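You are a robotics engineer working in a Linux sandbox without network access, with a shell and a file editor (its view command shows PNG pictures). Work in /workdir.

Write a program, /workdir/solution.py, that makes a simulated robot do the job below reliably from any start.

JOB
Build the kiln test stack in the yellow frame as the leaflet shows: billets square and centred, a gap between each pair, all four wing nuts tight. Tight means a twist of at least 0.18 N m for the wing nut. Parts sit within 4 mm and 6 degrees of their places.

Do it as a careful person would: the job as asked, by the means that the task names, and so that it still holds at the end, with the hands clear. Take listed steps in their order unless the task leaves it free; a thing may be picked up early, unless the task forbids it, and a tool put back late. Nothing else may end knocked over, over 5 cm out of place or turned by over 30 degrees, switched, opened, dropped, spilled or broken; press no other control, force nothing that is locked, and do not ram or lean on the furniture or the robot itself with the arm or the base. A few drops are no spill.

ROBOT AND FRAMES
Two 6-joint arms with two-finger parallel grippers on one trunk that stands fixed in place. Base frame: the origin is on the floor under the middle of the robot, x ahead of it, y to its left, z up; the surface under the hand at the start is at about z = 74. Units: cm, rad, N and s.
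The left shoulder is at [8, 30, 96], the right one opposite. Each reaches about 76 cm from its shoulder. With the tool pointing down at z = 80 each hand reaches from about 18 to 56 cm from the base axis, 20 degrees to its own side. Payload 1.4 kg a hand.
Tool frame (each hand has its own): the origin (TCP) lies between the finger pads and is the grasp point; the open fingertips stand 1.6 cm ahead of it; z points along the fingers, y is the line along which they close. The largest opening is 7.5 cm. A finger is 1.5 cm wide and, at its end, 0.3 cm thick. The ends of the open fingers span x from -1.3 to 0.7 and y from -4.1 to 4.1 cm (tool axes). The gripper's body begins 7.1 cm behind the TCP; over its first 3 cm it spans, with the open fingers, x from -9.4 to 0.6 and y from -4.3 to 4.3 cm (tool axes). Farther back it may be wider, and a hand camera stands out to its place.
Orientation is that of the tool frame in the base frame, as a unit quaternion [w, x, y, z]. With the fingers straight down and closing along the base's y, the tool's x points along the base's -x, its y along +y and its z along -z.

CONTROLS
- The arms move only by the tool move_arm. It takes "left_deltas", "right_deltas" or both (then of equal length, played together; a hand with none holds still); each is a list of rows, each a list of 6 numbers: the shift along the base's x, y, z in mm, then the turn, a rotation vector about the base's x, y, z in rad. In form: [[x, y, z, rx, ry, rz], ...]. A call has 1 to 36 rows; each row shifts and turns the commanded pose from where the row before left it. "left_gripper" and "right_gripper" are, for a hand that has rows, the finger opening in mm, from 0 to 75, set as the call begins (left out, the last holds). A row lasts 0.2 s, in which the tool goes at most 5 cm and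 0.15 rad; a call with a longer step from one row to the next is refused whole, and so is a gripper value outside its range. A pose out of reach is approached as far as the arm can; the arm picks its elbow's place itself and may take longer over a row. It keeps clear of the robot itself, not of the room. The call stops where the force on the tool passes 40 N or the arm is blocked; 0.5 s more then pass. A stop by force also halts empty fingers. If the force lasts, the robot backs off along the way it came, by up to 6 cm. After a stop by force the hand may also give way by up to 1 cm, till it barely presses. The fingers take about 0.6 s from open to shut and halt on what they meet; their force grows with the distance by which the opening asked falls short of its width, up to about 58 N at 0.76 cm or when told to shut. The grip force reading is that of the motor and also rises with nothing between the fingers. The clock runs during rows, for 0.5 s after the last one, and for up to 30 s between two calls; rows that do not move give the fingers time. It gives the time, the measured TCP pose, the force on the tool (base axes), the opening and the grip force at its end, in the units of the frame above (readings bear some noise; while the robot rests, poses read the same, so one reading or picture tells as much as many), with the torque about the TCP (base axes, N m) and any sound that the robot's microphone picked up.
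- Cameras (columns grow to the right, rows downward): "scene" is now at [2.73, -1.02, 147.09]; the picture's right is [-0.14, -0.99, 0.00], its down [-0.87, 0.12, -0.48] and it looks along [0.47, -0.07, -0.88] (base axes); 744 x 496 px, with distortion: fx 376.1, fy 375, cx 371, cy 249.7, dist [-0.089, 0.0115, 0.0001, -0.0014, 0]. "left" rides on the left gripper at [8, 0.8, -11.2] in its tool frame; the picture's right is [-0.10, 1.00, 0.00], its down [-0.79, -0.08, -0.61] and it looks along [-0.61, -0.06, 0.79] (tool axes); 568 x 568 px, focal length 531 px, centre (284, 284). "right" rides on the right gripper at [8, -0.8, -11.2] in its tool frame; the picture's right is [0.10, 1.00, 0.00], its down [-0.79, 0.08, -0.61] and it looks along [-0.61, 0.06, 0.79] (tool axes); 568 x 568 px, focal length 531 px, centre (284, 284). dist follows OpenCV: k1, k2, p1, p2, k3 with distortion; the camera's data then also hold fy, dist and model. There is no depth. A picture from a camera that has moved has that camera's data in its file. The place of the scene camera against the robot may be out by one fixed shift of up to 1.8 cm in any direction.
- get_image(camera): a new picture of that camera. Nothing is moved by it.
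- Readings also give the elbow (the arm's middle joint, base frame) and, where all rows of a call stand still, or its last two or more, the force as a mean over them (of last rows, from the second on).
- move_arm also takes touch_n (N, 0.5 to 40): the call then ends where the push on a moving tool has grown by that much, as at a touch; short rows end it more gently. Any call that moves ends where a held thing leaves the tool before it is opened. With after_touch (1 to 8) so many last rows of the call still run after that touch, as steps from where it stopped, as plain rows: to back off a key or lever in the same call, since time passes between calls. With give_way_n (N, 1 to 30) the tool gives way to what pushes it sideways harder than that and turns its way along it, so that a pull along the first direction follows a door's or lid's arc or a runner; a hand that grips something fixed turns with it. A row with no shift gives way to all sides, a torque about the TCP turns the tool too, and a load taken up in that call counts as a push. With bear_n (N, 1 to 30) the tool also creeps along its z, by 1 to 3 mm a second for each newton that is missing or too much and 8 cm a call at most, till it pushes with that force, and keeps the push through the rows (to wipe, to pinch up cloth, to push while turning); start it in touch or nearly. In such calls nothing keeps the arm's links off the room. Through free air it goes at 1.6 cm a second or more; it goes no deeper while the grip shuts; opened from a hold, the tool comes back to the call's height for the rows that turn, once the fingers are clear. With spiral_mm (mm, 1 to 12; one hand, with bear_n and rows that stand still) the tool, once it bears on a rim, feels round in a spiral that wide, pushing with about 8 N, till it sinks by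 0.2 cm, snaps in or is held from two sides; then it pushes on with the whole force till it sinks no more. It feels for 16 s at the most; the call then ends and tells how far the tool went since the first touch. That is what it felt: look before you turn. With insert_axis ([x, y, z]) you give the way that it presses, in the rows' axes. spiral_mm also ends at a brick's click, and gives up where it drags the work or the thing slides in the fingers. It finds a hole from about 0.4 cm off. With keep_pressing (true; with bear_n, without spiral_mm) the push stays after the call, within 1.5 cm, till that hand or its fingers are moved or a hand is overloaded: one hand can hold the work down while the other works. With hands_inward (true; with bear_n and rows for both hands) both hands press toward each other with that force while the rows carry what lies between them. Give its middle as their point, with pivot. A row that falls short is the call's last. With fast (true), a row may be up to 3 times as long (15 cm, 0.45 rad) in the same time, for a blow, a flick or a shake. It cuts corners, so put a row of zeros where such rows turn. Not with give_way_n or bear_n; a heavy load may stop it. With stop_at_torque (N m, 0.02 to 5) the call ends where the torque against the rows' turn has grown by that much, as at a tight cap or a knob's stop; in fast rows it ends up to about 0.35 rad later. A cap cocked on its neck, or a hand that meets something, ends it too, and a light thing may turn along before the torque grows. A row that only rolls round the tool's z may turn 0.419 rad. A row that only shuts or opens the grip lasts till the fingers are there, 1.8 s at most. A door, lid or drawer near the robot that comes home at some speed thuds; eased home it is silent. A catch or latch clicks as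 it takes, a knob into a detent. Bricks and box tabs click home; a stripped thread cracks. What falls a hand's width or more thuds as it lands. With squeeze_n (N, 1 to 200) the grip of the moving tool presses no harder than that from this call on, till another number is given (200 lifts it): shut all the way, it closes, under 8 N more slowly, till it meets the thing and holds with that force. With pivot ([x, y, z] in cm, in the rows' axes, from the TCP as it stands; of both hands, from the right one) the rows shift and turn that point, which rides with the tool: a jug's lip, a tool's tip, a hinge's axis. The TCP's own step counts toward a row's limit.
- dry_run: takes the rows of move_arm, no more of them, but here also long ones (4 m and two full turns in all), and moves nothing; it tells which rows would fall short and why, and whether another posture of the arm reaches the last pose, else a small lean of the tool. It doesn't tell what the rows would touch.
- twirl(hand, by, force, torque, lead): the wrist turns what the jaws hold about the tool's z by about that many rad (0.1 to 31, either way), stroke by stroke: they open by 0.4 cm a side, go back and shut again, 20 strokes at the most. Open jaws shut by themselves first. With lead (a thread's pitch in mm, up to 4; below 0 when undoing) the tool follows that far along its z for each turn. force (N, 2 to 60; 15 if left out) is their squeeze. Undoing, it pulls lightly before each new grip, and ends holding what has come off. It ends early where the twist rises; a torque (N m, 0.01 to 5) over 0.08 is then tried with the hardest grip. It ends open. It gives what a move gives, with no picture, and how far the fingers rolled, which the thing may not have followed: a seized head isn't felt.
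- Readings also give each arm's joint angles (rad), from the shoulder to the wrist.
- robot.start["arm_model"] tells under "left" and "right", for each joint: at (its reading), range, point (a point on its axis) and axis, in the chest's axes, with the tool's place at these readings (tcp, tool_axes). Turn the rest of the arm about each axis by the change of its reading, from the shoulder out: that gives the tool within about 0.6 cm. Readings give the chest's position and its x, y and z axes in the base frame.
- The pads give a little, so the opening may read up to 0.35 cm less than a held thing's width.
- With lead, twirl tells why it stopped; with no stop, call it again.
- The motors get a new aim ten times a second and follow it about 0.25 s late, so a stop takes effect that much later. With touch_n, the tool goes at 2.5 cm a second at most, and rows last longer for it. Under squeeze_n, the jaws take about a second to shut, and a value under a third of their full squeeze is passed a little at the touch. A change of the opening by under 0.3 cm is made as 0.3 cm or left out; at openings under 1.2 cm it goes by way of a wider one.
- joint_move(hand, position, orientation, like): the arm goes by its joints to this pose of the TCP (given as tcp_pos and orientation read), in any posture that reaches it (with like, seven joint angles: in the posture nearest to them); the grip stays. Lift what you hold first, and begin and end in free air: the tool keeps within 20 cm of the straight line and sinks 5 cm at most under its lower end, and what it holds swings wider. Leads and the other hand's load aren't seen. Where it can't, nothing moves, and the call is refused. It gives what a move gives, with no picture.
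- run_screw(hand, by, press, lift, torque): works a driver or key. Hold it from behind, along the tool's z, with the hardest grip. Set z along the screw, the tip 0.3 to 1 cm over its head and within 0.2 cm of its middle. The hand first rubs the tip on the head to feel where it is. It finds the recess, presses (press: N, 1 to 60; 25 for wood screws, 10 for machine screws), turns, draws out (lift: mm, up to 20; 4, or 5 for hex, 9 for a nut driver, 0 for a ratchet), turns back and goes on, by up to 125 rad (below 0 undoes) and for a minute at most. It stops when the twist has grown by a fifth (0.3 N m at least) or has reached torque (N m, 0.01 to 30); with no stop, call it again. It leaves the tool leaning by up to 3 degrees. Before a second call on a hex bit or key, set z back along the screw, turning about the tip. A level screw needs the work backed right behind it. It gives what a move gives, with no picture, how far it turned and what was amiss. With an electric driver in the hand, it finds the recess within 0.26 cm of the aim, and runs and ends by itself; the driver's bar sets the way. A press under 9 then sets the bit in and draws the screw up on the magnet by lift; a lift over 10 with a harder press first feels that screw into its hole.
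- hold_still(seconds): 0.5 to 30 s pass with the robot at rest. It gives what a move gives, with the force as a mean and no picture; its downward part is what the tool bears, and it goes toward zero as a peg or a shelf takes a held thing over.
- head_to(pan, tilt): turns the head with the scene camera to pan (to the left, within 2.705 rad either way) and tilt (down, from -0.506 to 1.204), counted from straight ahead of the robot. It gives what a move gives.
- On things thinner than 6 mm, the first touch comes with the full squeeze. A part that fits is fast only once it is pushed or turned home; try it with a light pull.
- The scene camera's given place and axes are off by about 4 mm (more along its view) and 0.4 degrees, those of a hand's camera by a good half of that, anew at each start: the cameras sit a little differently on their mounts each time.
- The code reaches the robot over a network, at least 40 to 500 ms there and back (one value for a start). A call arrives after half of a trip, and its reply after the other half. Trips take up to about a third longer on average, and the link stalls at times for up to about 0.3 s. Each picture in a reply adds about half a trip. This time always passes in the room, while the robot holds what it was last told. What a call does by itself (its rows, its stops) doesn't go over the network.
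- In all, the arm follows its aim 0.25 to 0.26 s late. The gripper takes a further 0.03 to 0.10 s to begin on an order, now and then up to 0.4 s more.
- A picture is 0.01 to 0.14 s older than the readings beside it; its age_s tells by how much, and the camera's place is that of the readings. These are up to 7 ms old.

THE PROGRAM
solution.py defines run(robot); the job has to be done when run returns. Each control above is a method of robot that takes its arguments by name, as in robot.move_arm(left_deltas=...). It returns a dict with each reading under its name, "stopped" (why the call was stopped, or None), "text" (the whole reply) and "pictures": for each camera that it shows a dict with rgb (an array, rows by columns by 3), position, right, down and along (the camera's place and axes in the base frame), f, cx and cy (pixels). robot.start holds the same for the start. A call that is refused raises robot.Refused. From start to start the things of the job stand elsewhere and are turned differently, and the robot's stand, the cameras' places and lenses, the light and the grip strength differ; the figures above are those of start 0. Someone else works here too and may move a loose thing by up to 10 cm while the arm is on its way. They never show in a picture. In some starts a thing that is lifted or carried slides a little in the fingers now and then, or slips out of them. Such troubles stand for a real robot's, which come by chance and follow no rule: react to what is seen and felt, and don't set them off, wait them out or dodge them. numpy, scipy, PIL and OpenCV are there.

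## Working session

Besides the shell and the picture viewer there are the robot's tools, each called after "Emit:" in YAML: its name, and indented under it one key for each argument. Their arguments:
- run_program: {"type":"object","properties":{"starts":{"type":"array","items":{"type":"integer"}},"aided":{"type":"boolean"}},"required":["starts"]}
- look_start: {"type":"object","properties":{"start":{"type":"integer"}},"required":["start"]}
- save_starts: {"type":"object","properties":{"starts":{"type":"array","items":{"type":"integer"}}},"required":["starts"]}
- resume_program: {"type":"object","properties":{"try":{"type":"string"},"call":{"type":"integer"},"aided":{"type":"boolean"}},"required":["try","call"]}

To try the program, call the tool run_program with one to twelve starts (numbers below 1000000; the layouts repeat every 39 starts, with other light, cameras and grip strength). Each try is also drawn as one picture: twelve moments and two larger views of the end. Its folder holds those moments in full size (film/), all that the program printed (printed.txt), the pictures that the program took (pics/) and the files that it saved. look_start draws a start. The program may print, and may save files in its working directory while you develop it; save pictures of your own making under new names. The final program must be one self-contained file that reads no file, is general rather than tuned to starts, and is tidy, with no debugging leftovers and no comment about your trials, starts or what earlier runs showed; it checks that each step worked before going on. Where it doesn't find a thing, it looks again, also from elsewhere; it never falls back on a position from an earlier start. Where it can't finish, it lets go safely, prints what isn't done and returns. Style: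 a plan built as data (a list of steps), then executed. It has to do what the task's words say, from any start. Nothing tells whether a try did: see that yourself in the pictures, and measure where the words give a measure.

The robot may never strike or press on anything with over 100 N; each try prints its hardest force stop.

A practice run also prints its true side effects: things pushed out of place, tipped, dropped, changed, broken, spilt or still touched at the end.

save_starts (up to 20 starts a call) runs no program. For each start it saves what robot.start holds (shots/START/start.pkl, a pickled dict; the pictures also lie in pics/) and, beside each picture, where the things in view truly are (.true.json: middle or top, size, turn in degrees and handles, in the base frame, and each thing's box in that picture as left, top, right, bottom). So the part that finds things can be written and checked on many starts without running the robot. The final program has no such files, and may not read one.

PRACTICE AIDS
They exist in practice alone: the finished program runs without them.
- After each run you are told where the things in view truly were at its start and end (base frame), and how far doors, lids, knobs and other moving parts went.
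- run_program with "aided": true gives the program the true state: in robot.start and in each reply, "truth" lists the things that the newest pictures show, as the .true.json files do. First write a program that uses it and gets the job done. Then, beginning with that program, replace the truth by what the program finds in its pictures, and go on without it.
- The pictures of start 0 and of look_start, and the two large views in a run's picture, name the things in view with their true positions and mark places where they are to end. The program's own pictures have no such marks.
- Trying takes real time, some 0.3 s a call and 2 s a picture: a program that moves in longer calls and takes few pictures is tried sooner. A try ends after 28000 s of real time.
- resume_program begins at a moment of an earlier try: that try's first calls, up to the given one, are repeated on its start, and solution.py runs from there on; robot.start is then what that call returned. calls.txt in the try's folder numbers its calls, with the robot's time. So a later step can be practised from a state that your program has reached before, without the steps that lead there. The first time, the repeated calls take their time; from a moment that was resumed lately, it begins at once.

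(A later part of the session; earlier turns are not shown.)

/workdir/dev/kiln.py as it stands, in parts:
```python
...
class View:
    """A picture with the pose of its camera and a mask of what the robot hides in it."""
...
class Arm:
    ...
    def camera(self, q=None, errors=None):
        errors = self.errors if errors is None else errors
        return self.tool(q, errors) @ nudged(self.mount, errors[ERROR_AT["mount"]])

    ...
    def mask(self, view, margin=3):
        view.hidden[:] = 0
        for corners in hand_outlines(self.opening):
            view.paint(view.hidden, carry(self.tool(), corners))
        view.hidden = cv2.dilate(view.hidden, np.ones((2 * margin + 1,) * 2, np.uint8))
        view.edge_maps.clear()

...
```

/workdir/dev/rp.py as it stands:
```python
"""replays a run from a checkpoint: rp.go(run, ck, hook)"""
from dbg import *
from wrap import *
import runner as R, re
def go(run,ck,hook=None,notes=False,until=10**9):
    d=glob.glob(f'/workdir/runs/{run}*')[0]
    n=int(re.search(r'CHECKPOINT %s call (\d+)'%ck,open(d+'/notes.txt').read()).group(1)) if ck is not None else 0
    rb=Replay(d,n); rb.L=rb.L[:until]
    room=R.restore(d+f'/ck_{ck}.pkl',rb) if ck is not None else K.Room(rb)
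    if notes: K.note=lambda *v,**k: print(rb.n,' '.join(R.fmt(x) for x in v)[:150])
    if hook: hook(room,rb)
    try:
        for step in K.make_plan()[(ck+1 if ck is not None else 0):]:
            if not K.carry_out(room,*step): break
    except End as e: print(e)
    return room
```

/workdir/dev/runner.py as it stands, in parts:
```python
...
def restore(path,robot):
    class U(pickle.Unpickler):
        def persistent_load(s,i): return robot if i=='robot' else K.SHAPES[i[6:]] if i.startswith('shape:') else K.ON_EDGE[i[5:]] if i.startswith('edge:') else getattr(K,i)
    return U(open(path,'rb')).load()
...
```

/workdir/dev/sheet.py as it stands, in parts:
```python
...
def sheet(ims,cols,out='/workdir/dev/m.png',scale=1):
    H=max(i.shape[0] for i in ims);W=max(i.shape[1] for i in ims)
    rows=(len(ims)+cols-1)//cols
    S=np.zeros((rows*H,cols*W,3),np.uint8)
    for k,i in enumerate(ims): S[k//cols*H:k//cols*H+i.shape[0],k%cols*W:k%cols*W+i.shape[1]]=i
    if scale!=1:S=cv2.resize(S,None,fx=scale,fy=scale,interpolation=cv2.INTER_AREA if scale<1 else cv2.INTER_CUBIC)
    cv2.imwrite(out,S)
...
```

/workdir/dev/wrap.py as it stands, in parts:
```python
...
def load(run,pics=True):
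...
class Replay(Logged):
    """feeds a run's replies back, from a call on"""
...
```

View /workdir/dev/m.png

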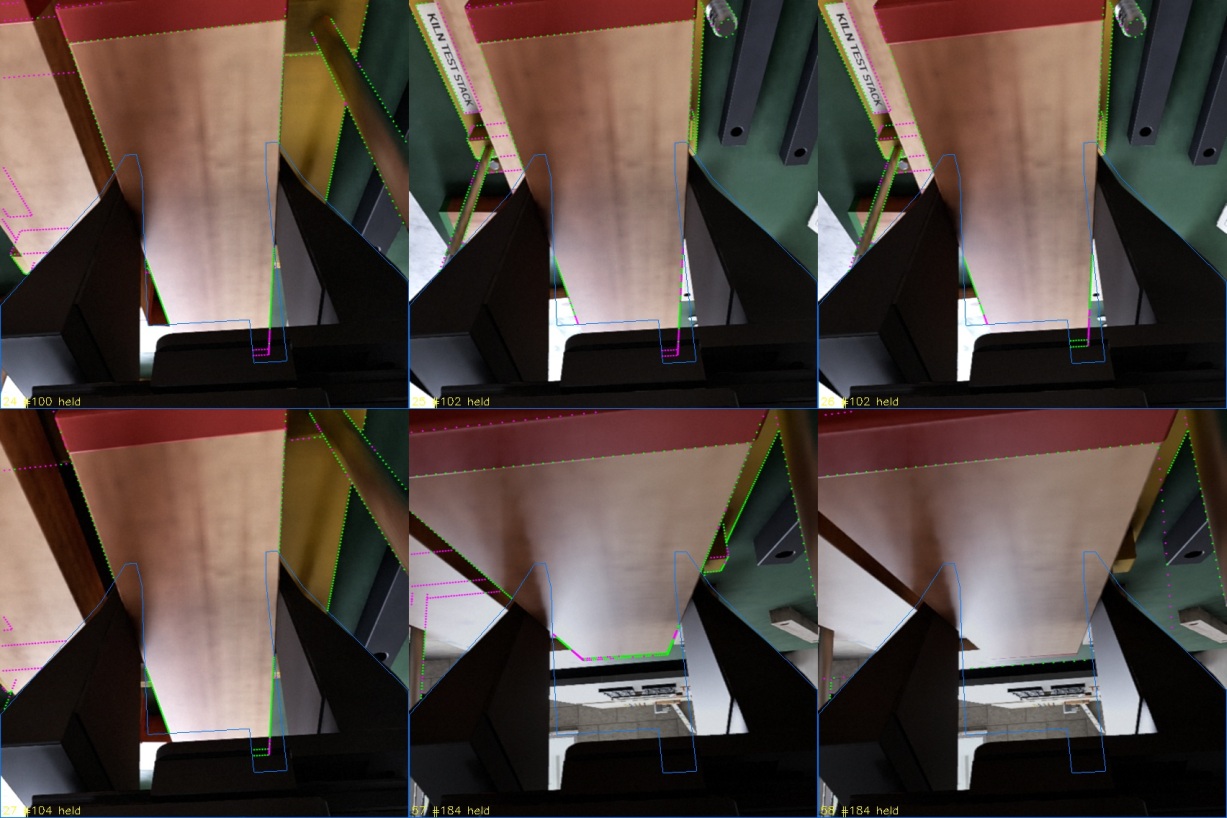

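```bash
cd /workdir/dev; cat > mk1.py <<'E'
from rp import *
import collections
ims=[]
B=collections.defaultdict(list)
for s in (200,203,204,206,207):
    st,L=load(f'040_start{s}'); w={}
    for n,name,k,r,t in L:
        for side in('left','right'):
            if side+'_width' in r: w[side]=r[side+'_width']
            p=(r.get('pictures') or {}).get(side)
            if p and 'file' in p and s==int(sys.argv[1]):
                for o in(2.11,3.89,5.17,7.5):
                    if abs(w[side]-o)<.08: B[side,o].append(p['file'])
st,L=load('040_start'+sys.argv[1]); room=R.restore(f'/workdir/runs/040_start{sys.argv[1]}/ck_0.pkl',Replay('040_start'+sys.argv[1]))
for arm in room.arms:
    for o in(2.11,3.89,5.17,7.5):
        fs=B[arm.side,o][:25]
        if not fs: ims.append(np.zeros((268,568,3),np.uint8)); continue
        im=np.max([cv2.imread(f) for f in fs],0)
        v=View(st['pictures'][arm.side]); arm.opening=o; v.T=arm.camera(); arm.mask(v)
        cs,_=cv2.findContours(v.hidden,cv2.RETR_LIST,cv2.CHAIN_APPROX_NONE); cv2.drawContours(im,cs,-1,(0,0,255),1)
        ims.append(im[300:])
sheet(ims,4,scale=.6)
E
python mk1.py 200
```

```text
(no output)
```

View /workdir/dev/m.png

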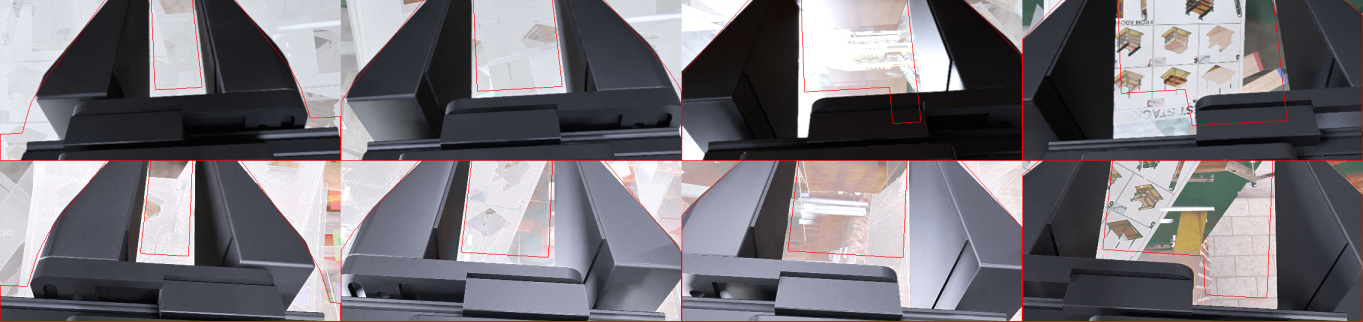

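```bash
cd /workdir; ls; wc -l src/*.py; cat solution.py; cat dev/mk.sh; ls runs | tail -20
```

```text
dev
pics
runs
shots
solution.py
src
src_bak1
src_bak2
src_bak3
src_bak4
start0
   125 src/a_geometry.py
   196 src/b_shapes.py
   265 src/c_vision.py
   204 src/d_finding.py
   357 src/e_arm.py
    88 src/f_room.py
   245 src/g_scene.py
   308 src/h_parts.py
   179 src/i_nearer.py
   223 src/j_nuts.py
   167 src/k_turning.py
   156 src/z_plan.py
  2513 total
import os
for k in ('OMP_NUM_THREADS','OPENBLAS_NUM_THREADS','MKL_NUM_THREADS'): os.environ[k]='1'
import sys; sys.path.insert(0,'/workdir/dev')
import kiln as K, runner as R
def run(robot):
    R.full(robot)
#!/bin/bash
cat /workdir/src/*.py > /workdir/dev/kiln.py
036_start62
036_start63
036_start64
036_start65
037_start60
037_start61
037_start62
038_start60
038_start61
038_start62
039_start61
040_start200
040_start201
040_start202
040_start203
040_start204
040_start205
040_start206
040_start207
kiln031.py
```

```bash
cd /workdir; cat src/a_geometry.py src/b_shapes.py src/c_vision.py
```

```text
"""Builds the kiln test stack: billets, stickers, clamp bars and wing nuts.

Lengths are in cm and angles in rad. A pose is a 4 x 4 matrix in the base frame.
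"""
import functools
import itertools

import cv2
import numpy as np
from scipy.spatial import ConvexHull
from scipy.spatial.transform import Rotation


def note(*values, **more):  # DEV
    pass  # DEV


class Trouble(Exception):
    """A step went wrong in a way that another attempt may mend."""


def check(condition, complaint):
    if not condition:
        raise Trouble(complaint)


# ---------------------------------------------------------------- poses

X, Y, Z = np.eye(3)
DOWN = np.diag([-1.0, 1.0, -1.0])


def turn(vector):
    return cv2.Rodrigues(np.asarray(vector, float))[0]


def turn_vector(R):
    return Rotation.from_matrix(R).as_rotvec()


def pose(p=(0, 0, 0), R=None):
    T = np.eye(4)
    T[:3, 3] = p
    if R is not None:
        T[:3, :3] = R
    return T


def flat(x, y, z, yaw=0.0):
    return pose((x, y, z), turn(Z * yaw))


def inverse(T):
    return pose(-T[:3, :3].T @ T[:3, 3], T[:3, :3].T)


def carry(T, points):
    return np.asarray(points, float) @ T[:3, :3].T + T[:3, 3]


def lowest_of(T, points):
    return carry(T, points)[:, 2].min()


def nudged(T, twist):
    """T shifted by twist[:3] and turned about its own origin by twist[3:]."""
    return pose(T[:3, 3] + twist[:3], turn(twist[3:]) @ T[:3, :3])


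def shifted(T, shift):
    return pose(T[:3, 3] + shift, T[:3, :3])


def raised(T, height):
    return shifted(T, Z * height)


def spun(T, line):
    """T turned about its own z till its x lies as nearly as may be along a line."""
    x, y, _ = T[:3, :3].T @ line
    return T @ flat(0, 0, 0, wrapped(np.arctan2(y, x), np.pi))


def twist_between(start, end):
    return np.r_[end[:3, 3] - start[:3, 3], turn_vector(end[:3, :3] @ start[:3, :3].T)]


def yaw_of(T):
    return np.arctan2(T[1, 0], T[0, 0])


def facing_of(tool):
    """The way that a hand faces: square to the line along which its fingers close."""
    return np.arctan2(-tool[0, 1], tool[1, 1])


def wrapped(angle, period=2 * np.pi):
    return (angle + period / 2) % period - period / 2


def norm(vector):
    return float(np.linalg.norm(vector))


def unit(vectors):
    return vectors / np.maximum(np.linalg.norm(vectors, axis=-1, keepdims=True), 1e-9)


def heading(angles):
    return np.stack([np.cos(angles), np.sin(angles), np.zeros_like(angles)], -1)


def circle(count):
    return heading(np.arange(count) * 2 * np.pi / count)


def cross_matrix(v):
    return np.array([[0, -v[2], v[1]], [v[2], 0, -v[0]], [-v[1], v[0], 0]])


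def spread(shift, angle):
    """Covariance of a twist from its standard deviations."""
    return np.diag(np.r_[np.broadcast_to(shift, 3), np.broadcast_to(angle, 3)] ** 2.0)


# ---------------------------------------------------------------- the things of the job

TABLE = 74.0
PLATE = (10.5, 11.5, 0.6)           # half length, half width, thickness
RAIL = (9.8, 1.1, 2.6)              # half length, half width, top
LABEL = (-10.0, -8.4, 4.5)          # from x, to x, half width
ROD_X, ROD_Y, ROD_RADIUS, ROD_TOP = 8.2, 7.0, 0.4, 16.3
THREAD = 1.8
HOLE_RADIUS = 0.5
BILLET = (20.0, 5.2)
PAINT = 0.8
STRIP = (19.6, 2.2)
HEIGHT = {"red": 3.0, "green": 2.4, "blue": 1.8, "sticker": 1.6, "bar": 1.8, "nut": 2.2}
HUB = (0.86, 0.71, 1.04)            # radius below, radius above, height
BORE = 0.41
WING = [(0.82, 0.27), (1.7, 0.6), (2.0, 1.25), (2.0, 1.9), (1.7, 2.2), (1.22, 2.1), (0.71, 1.04)]
WING_HALF = 0.2
NUT_SPAN = 4.0


class Shape:
    """Boxes (two corners), upright posts (x, y, two heights, two radii), rings (x, y, z,
    radius, side seen from), painted lines on a top face and wings (outlines in x and z)."""

    def __init__(self, boxes=(), posts=(), rings=(), lines=(), wings=()):
        self.boxes = np.array(boxes, float).reshape(-1, 2, 3)
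        self.posts, self.rings, self.lines, self.wings = posts, rings, lines, wings
        bodies = [list(itertools.product(*box.T)) for box in self.boxes]
        bodies += [np.vstack([(x, y, z0) + r0 * circle(12), (x, y, z1) + r1 * circle(12)]) for x, y, z0, z1, r0, r1 in posts]
        bodies += [np.vstack([wing - WING_HALF * Y, wing + WING_HALF * Y]) for wing in wings]
        self.solids = np.array([(np.min(body, 0), np.max(body, 0)) for body in bodies])
        self.hulls = [np.unique(ConvexHull(body).equations.round(5), axis=0) for body in bodies]

    def segments(self, eye):
        for box in self.boxes:
            facing = np.array([eye < box[0], eye > box[1]])
            for axis, i, j in itertools.product(range(3), (0, 1), (0, 1)):
                u, v = (axis + 1) % 3, (axis + 2) % 3
                if facing[i, u] or facing[j, v]:
                    ends = box.copy()
                    ends[:, u], ends[:, v] = box[i, u], box[j, v]
                    yield ends
        for x, y, z0, z1, r0, r1 in self.posts:
            side = unit(np.cross(Z, eye - (x, y, 0)))
            for sign in (-1, 1):
                yield np.array([(x, y, z0) + sign * r0 * side, (x, y, z1) + sign * r1 * side])
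        for line in self.lines:
            if eye[2] > line[0][2]:
                yield np.array(line, float)
        for wing in self.wings:
            middle = np.mean(wing, 0)
            for a, b in zip(wing, wing[1:]):
                outward = np.cross(b - a, Y)
                rim_shows = (outward @ (eye - a)) * (outward @ (a - middle)) > 0
                for y in (-WING_HALF, WING_HALF):
                    if rim_shows or (eye[1] - y) * y > 0:
                        yield np.array([a + y * Y, b + y * Y])

    def outline(self, eye, step):
        """Points on the edges that face the eye, with their directions."""
        points, tangents = [], []
        for a, b in self.segments(eye):
            count = max(2, int(norm(b - a) / step))
            points.append(a + (b - a) * ((np.arange(count) + 0.5) / count)[:, None])
            tangents.append(np.tile(unit(b - a), (count, 1)))
        for x, y, z, radius, side in self.rings:
            if (eye[2] - z) * side >= 0:
                outward = circle(max(8, int(9 * radius / step)))
                points.append((x, y, z) + radius * outward)
                tangents.append(np.cross(Z, outward))
        return np.vstack(points), np.vstack(tangents)


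def block(length, width, low, high, x=0.0, y=0.0):
    return (x - length / 2, y - width / 2, low), (x + length / 2, y + width / 2, high)


def frame_shape():
    x0, x1, half = LABEL
    label = [(x0, -half, PLATE[2]), (x0, half, PLATE[2]), (x1, half, PLATE[2]), (x1, -half, PLATE[2])]
    rods = [(sx * ROD_X, sy * ROD_Y) for sx in (-1, 1) for sy in (-1, 1)]
    return Shape(
        boxes=[block(2 * PLATE[0], 2 * PLATE[1], 0, PLATE[2])]
        + [block(2 * RAIL[0], 2 * RAIL[1], PLATE[2], RAIL[2], y=side * ROD_Y) for side in (-1, 1)],
        posts=[(x, y, low, high, ROD_RADIUS, ROD_RADIUS) for x, y in rods
               for low, high in ((RAIL[2], ROD_TOP - THREAD), (ROD_TOP - THREAD, ROD_TOP - 0.1))],
        rings=[(x, y, ROD_TOP, ROD_RADIUS - 0.1, 1) for x, y in rods],
        lines=list(zip(label, label[1:] + label[:1])))


def billet_shape(height):
    x, y = BILLET[0] / 2 - PAINT, BILLET[1] / 2
    return Shape(boxes=[block(*BILLET, -height / 2, height / 2)],
                 lines=[[(end * x, -y, height / 2), (end * x, y, height / 2)] for end in (-1, 1)])


def strip_shape(height):
    return Shape(boxes=[block(*STRIP, -height / 2, height / 2)],
                 rings=[(end * ROD_X, 0, height / 2, HOLE_RADIUS, 1) for end in (-1, 1)])


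def nut_shape():
    low, high, height = HUB
    return Shape(posts=[(0, 0, 0, height, low, high)],
                 rings=[(0, 0, 0, low, 0), (0, 0, height, high, 0), (0, 0, 0, BORE, -1), (0, 0, height, BORE, 1)],
                 wings=[np.array([(side * r, 0, z) for r, z in WING]) for side in (-1, 1)])


class Fingertips:
    """The outline of both fingers' ends in the tool frame, as a hand camera sees it."""

    hulls = ()
    CORNERS = np.array([(0.57, 0.01, 1.48), (0.65, 0.26, 1.49), (-0.47, 0.01, 1.47),
                        (-1.73, 0.0, 0.05), (0.64, 0.71, -0.95), (-3.94, 0.15, -2.42)])

    def __init__(self, opening):
        self.opening = opening

    def outline(self, eye, step):
        points, tangents = [], []
        for side, (i, j, count) in itertools.product((-1, 1), ((0, 1, 4), (0, 2, 7), (2, 3, 10), (1, 4, 16), (3, 5, 8))):
            a, b = (self.CORNERS[[i, j]] + Y * self.opening / 2) * (1, side, 1)
            points.append(a + (b - a) * ((np.arange(count) + 0.5) / count)[:, None])
            tangents.append(np.tile(unit(b - a), (count, 1)))
        return np.vstack(points), np.vstack(tangents)


SHAPES = {"frame": frame_shape(), "nut": nut_shape(),
          **{kind: billet_shape(HEIGHT[kind]) for kind in ("red", "green", "blue")},
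          **{kind: strip_shape(HEIGHT[kind]) for kind in ("sticker", "bar")}}
ON_EDGE = {kind: Shape(boxes=[shape.boxes[0][:, [0, 2, 1]]]) for kind, shape in SHAPES.items() if kind not in ("frame", "nut")}
NUT_CORNERS = np.vstack([HUB[0] * circle(24), HUB[2] * Z + HUB[1] * circle(24),
                         [(side * r, y, z) for r, z in WING for side in (-1, 1) for y in (-WING_HALF, WING_HALF)]])
FINGER_ENDS = np.array([(x, y, 1.5) for x in (-0.47, 0.63) for y in (-0.27, 0.27)])     # shut, in the tool frame
NUT_ANY_WAY = Shape(boxes=[block(3.6, 3.6, 0, 2.2)])


class Thing:
    """A part, or something in the way. A long part's x runs along it, from its middle.
    A nut's origin is the middle of its underside, and its x runs along the wings."""

    def __init__(self, kind, T, shape=None):
        self.kind, self.T, self.shape = kind, T, shape or SHAPES[kind]
        self.placed = self.fallen = False

    def distance(self, points):
        """Distance of the points from this thing, below 0 inside it."""
        local = carry(inverse(self.T), points)
        nearest = np.inf
        for low, high in self.shape.solids:
            outside = np.abs(local - (low + high) / 2) - (high - low) / 2
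            inside = np.minimum(outside.max(-1), 0)
            nearest = np.minimum(nearest, np.sqrt((np.maximum(outside, 0) ** 2).sum(-1)) + inside)
        return nearest

    def covers(self, eye, points, margin=0.0):
        """Which of the points this thing hides from the eye."""
        into = inverse(self.T)
        start = carry(into, points)
        way = carry(into, eye) - start
        hidden = np.zeros(len(points), bool)
        for planes in self.shape.hulls:
            normals = planes[:, :3].T
            outside = start @ normals + planes[:, 3] + 0.01 - margin * (1 - np.abs(normals[2]))
            rate = way @ normals
            crossing = -outside / np.where(np.abs(rate) < 1e-9, 1e-9, rate)
            enter, leave = np.where(rate <= -1e-9, crossing, 0).max(1), np.where(rate > -1e-9, crossing, 1).min(1)
            hidden |= np.maximum(enter, 0) < leave
        return hidden


def is_strip(part):
    return part.kind in ("sticker", "bar")


def width_of(part):
    return NUT_SPAN if part.kind == "nut" else 2 * part.shape.boxes[0, 1, 1]


def height_of(part):
    return HEIGHT["nut"] if part.kind == "nut" else 2 * part.shape.boxes[0, 1, 2]


def corners_of(part):
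    return NUT_CORNERS if part.kind == "nut" else np.array(list(itertools.product(*part.shape.boxes[0].T)))


def is_on_edge(part):
    return part.shape is ON_EDGE.get(part.kind)


def lies_low(T):
    """Whether a part at this pose is on the table, not on the frame."""
    return T[2, 3] < TABLE + RAIL[2] + 0.4


# ---------------------------------------------------------------- pictures

class View:
    """A picture with the pose of its camera and a mask of what the robot hides in it."""

    def __init__(self, picture):
        self.rgb = np.asarray(picture["rgb"], np.float32)
        axes = np.array([picture["right"], picture["down"], picture["along"]]).T
        self.T = pose(picture["position"], Rotation.from_matrix(axes).as_matrix())
        self.focal = np.array([picture["f"], picture.get("fy", picture["f"])])
        self.centre = np.array([picture["cx"], picture["cy"]]) - 0.5
        self.dist = np.array(picture.get("dist", np.zeros(5)), float)
        self.hidden = np.zeros(self.rgb.shape[:2], np.uint8)
        self.smooth = cv2.GaussianBlur(self.rgb, (0, 0), 0.7)
        self.floor = 0.15 * float(np.percentile(self.rgb, 90))
        self.edge_maps, self.materials = {}, {}

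    def project(self, points):
        local = carry(inverse(self.T), points)
        xy = local[..., :2] / np.maximum(local[..., 2:], 0.5)
        if self.dist.any():
            k1, k2, p1, p2, k3 = self.dist
            x, y = xy[..., 0], xy[..., 1]
            r2 = np.minimum(x * x + y * y, 2.5)
            radial = 1 + r2 * (k1 + r2 * (k2 + r2 * k3))
            xy = np.stack([x * radial + 2 * p1 * x * y + p2 * (r2 + 2 * x * x),
                           y * radial + p1 * (r2 + 2 * y * y) + 2 * p2 * x * y], -1)
        return xy * self.focal + self.centre

    def rays(self, pixels):
        xy = (np.asarray(pixels, float).reshape(-1, 1, 2) - self.centre) / self.focal
        xy = cv2.undistortPoints(xy, np.eye(3), self.dist).reshape(-1, 2)
        return np.c_[xy, np.ones(len(xy))] @ self.T[:3, :3].T

    def on_level(self, pixels, z):
        rays, eye = self.rays(pixels), self.T[:3, 3]
        return eye + rays * ((z - eye[2]) / np.minimum(rays[:, 2:], -1e-3))

    def shows(self, points, margin=3):
        pixels = self.project(points)
        limit = np.array(self.hidden.shape[::-1]) - 1 - margin
        inside = ((pixels >= margin) & (pixels <= limit)).all(-1)
        inside &= (points - self.T[:3, 3]) @ self.T[:3, 2] > 2
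        return inside & (look_up(self.hidden, pixels) == 0)

    def paint(self, mask, corners):
        """Marks in a mask what the convex body with these corners covers."""
        if ((corners - self.T[:3, 3]) @ self.T[:3, 2]).max() > 1:
            cv2.fillConvexPoly(mask, cv2.convexHull(np.rint(self.project(corners)).astype(np.int32)), 1)

    def covered_by(self, things):
        """A mask of what some things cover."""
        mask = np.zeros_like(self.hidden)
        for thing in things:
            for solid in thing.shape.solids:
                self.paint(mask, carry(thing.T, list(itertools.product(*solid.T))))
        return mask

    def pixel_motion(self, points):
        """How the pixels of these points move as the points move (N x 2 x 3)."""
        here = self.project(points)
        return np.stack([(self.project(points + 0.01 * axis) - here) / 0.01 for axis in (X, Y, Z)], -1)

    def edge_map(self, blur):
        """Edge direction as a doubled angle, scaled from 0 (no edge) to 1 (clear edge)."""
        if blur not in self.edge_maps:
            if blur == 0:
                tone = np.log(self.smooth + self.floor)
                gx, gy = (cv2.Sobel(tone, cv2.CV_32F, *order, scale=0.125) for order in ((1, 0), (0, 1)))
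                xx, yy, xy = (gx * gx).sum(2), (gy * gy).sum(2), (gx * gy).sum(2)
                found = np.dstack([xx - yy, 2 * xy]) / (xx + yy + 0.07 ** 2)[..., None]
                found[self.hidden > 0] = 0
            else:
                found = cv2.GaussianBlur(self.edge_map(0), (0, 0), blur)
            self.edge_maps[blur] = found
        return self.edge_maps[blur]


def look_up(image, pixels):
    columns = np.clip(np.rint(pixels[..., 0]).astype(int), 0, image.shape[1] - 1)
    rows = np.clip(np.rint(pixels[..., 1]).astype(int), 0, image.shape[0] - 1)
    return image[rows, columns]


def interpolate(image, pixels):
    pixels = pixels.astype(np.float32)
    return cv2.remap(image, pixels[..., 0], pixels[..., 1], cv2.INTER_LINEAR, borderMode=cv2.BORDER_REPLICATE)


# ---------------------------------------------------------------- fitting shapes to edges

def sliding(thing, along, across, angle):
    """Covariance of a thing that may slide and turn on a level support."""
    axes = np.kron(np.eye(2), turn(Z * yaw_of(thing.T)))
    return axes @ spread((along, across, 0), (0, 0, angle)) @ axes.T


def is_upright(part):
    return part.T[2, 2] > 0.9


def spinning(thing, angle, axis=2):
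    """Covariance of a thing that may turn about one of its own axes."""
    twist = np.r_[0, 0, 0, angle * thing.T[:3, axis]]
    return np.outer(twist, twist)


def rocking(nut):
    """Covariance of a resting nut's lean: on its side it can roll and nod."""
    return (spinning(nut, 0.1) + spinning(nut, 0.04, 0)) * (not is_upright(nut))


class Edges:
    """The edge points of one thing that a view should show."""

    def __init__(self, view, thing, others, spacing=5.0):
        eye = view.T[:3, 3]
        local_eye = carry(inverse(thing.T), eye)
        step = spacing * max(norm(local_eye), 8.0) / view.focal[0]
        points, tangents = thing.shape.outline(local_eye, step)
        points, tangents = carry(thing.T, points), tangents @ thing.T[:3, :3].T
        keep = view.shows(points)
        for other in {thing, *others}:
            keep[keep] = ~other.covers(eye, points[keep], 0.0 if other is thing else 0.08)
        self.view, self.thing, self.points = view, thing, points[keep]
        self.crosswise = np.abs(tangents[keep] @ thing.T[:3, 0]) < 0.7
        self.pixels = view.project(self.points)
        self.motion = view.pixel_motion(self.points)
        self.along = unit(np.einsum("nij,nj->ni", self.motion, tangents[keep]))
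        self.across = self.along[:, ::-1] * [1, -1]

    def jacobian(self, nodes):
        """Pixel motion per twist of each free camera or thing (N x 2 x 6 per node)."""
        result = np.zeros((len(self.points), 2, 6 * len(nodes)))
        for i, node in enumerate(nodes):
            sign = 1 if node is self.thing else -1 if node is self.view else 0
            if sign:
                arm = self.points - node.T[:3, 3]
                result[:, :, 6 * i:6 * i + 3] = sign * self.motion
                result[:, :, 6 * i + 3:6 * i + 6] = sign * np.cross(arm[:, None, :], self.motion)
        return result

    def agreement(self, blur, moves=0.0):
        """How well the picture's edges run along these, for each set of pixel moves."""
        nx, ny = self.across.T
        found = look_up(self.view.edge_map(blur), self.pixels + moves)
        return found[..., 0] * (nx * nx - ny * ny) + found[..., 1] * 2 * nx * ny

    def measure(self, reach):
        """Offset across each edge point to the picture's nearby edge, and its trust."""
        if not len(self.points):
            return np.zeros(0), np.zeros(0)
        offsets = np.arange(-reach - 1.5, reach + 1.6, 0.5)
        line = self.pixels[:, None] + offsets[None, :, None] * self.across[:, None]
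        colours = sum(interpolate(self.view.smooth, line + side * self.along[:, None]) for side in (-1, 0, 1)) / 3
        slope = np.linalg.norm(colours[:, 2:] - colours[:, :-2], axis=2)
        contrast = slope / (colours[:, 1:-1].mean(2) + self.view.floor)
        before, middle, after = slope[:, :-2], slope[:, 1:-1], slope[:, 2:]
        trust = contrast[:, 1:-1] ** 2 / (contrast[:, 1:-1] ** 2 + 0.08 ** 2)
        trust *= (middle >= before) & (middle > after)
        appeal = trust * np.sqrt(middle) * np.exp(-0.5 * (offsets[2:-2] / (0.7 * reach)) ** 2)
        pick = np.arange(len(line)), appeal.argmax(1)
        bend = np.minimum(before[pick] - 2 * middle[pick] + after[pick], -1e-6)
        fraction = np.clip(0.25 * (before[pick] - after[pick]) / bend, -0.25, 0.25)
        return offsets[2:-2][pick[1]] + fraction, trust[pick]


class Fit:
    """Moves free cameras and things till the modelled edges lie on those in the pictures.

    free maps each camera or thing that may move to the covariance of its present pose.
    """

    def __init__(self, views, things, free, screens=(), spacing=5.0):
        self.views, self.things, self.spacing = views, things, spacing
        self.screens = [*things, *screens]
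        self.nodes = list(free)
        self.start = [node.T.copy() for node in self.nodes]
        size = 6 * len(free)
        self.prior = np.zeros((size, size))
        for i, covariance in enumerate(free.values()):
            self.prior[6 * i:6 * i + 6, 6 * i:6 * i + 6] = covariance + 1e-10 * np.eye(6)
        self.matched, self.covariance = {}, self.prior

    def edges(self, spacing):
        return [Edges(view, thing, self.screens, spacing) for view in self.views for thing in self.things]

    def moved(self):
        return np.concatenate([twist_between(T, node.T) for T, node in zip(self.start, self.nodes)])

    def move(self, twists):
        for node, twist in zip(self.nodes, twists.reshape(-1, 6)):
            node.T = nudged(node.T, twist)

    def search(self, sigmas=2.5):
        """Grid search along the three ways of moving that shift the edges most."""
        root = np.linalg.cholesky(self.prior)
        limit = None
        while limit is None or limit > 2:
            sets = [edges for edges in self.edges(2 * self.spacing) if len(edges.points)]
            if not sets:
                break
            jacobians = [edges.jacobian(self.nodes) @ root for edges in sets]
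            normal = np.vstack([np.einsum("ni,nij->nj", e.across, j) for e, j in zip(sets, jacobians)])
            power, ways = np.linalg.eigh(normal.T @ normal / len(normal))
            pixels, ways = np.sqrt(np.maximum(power[-3:], 1e-9)), ways[:, -3:]
            reach = np.minimum(sigmas * pixels, limit or np.inf)
            pitch = max(1.0, (np.prod(np.maximum(reach, reach.max() / 8)) / 700) ** (1 / 3))
            axes = [np.arange(-int(r / pitch), int(r / pitch) + 1) * pitch / p for r, p in zip(reach, pixels)]
            grid = np.stack(np.meshgrid(*axes), -1).reshape(-1, 3) @ ways.T
            blur = round(0.7 * pitch, 0)
            score = sum(e.agreement(blur, np.einsum("nij,gj->gni", j, grid, optimize=True)).sum(1)
                        for e, j in zip(sets, jacobians))
            total = grid + np.linalg.solve(root, self.moved())
            self.move(root @ grid[np.argmax(score * np.exp(-0.01 * (total ** 2).sum(1)))])
            limit = min(2.5 * pitch, 0.6 * reach.max()) if pitch > 1 else 0
        return self

    def refine(self, reaches=(6, 4, 3, 2, 1.5)):
        stiffness = np.linalg.inv(self.prior)
        for reach in reaches:
            sets = self.edges(self.spacing)
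            measured = [edges.measure(reach) for edges in sets]
            offset, trust = (np.concatenate(part) for part in zip(*measured))
            rows = np.vstack([np.einsum("ni,nij->nj", e.across, e.jacobian(self.nodes)) for e in sets])
            step, moved = np.zeros(len(stiffness)), self.moved()
            for scale in (reach, reach / 2, reach / 3):
                weight = trust / (1 + ((offset - rows @ step) / scale) ** 2) ** 2 / 1.5 ** 2
                information = rows.T @ (rows * weight[:, None])
                step = np.linalg.solve(information + stiffness, rows.T @ (weight * offset) - stiffness @ moved)
            self.move(step)
        self.matched = {thing: np.zeros(4) for thing in self.things}
        for edges, (offset, trust) in zip(sets, measured):
            found = (trust > 0.3) & (np.abs(offset) < 1.2)
            self.matched[edges.thing] += found.sum(), len(found), found[edges.crosswise].sum(), edges.crosswise.sum()
        self.covariance = np.linalg.inv(information + stiffness)
        return self

    def best(self, starts, enough, *things):
        """Searches and refines from up to so many starts, till the support is enough. Keeps the best."""
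        random, root = np.random.default_rng(0), np.linalg.cholesky(self.prior)
        results = []
        for start in range(starts):
            for node, T in zip(self.nodes, self.start):
                node.T = T
            if start:
                self.move(root @ random.normal(0, 1, len(root)))
            support, _ = self.search(3).refine().support(*things)
            surprise = norm(np.linalg.solve(root, self.moved())) ** 2
            results.append((support - 0.002 * surprise, [node.T for node in self.nodes], self.matched, self.covariance))
            if results[-1][0] > enough:
                break
        _, poses, self.matched, self.covariance = max(results, key=lambda result: result[0])
        for node, T in zip(self.nodes, poses):
            node.T = T
        return self

    def support(self, *things):
        """The share of the expected edge points that were found, and how many that is.

        The long edges of a part that has slid along itself still fit, so its ends must show too."""
        found, expected, found_across, expected_across = sum(self.matched[thing] for thing in things or self.things)
        return min(found / max(expected, 1), 0.25 + (found_across + 3) / (expected_across + 3)), int(found)
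```

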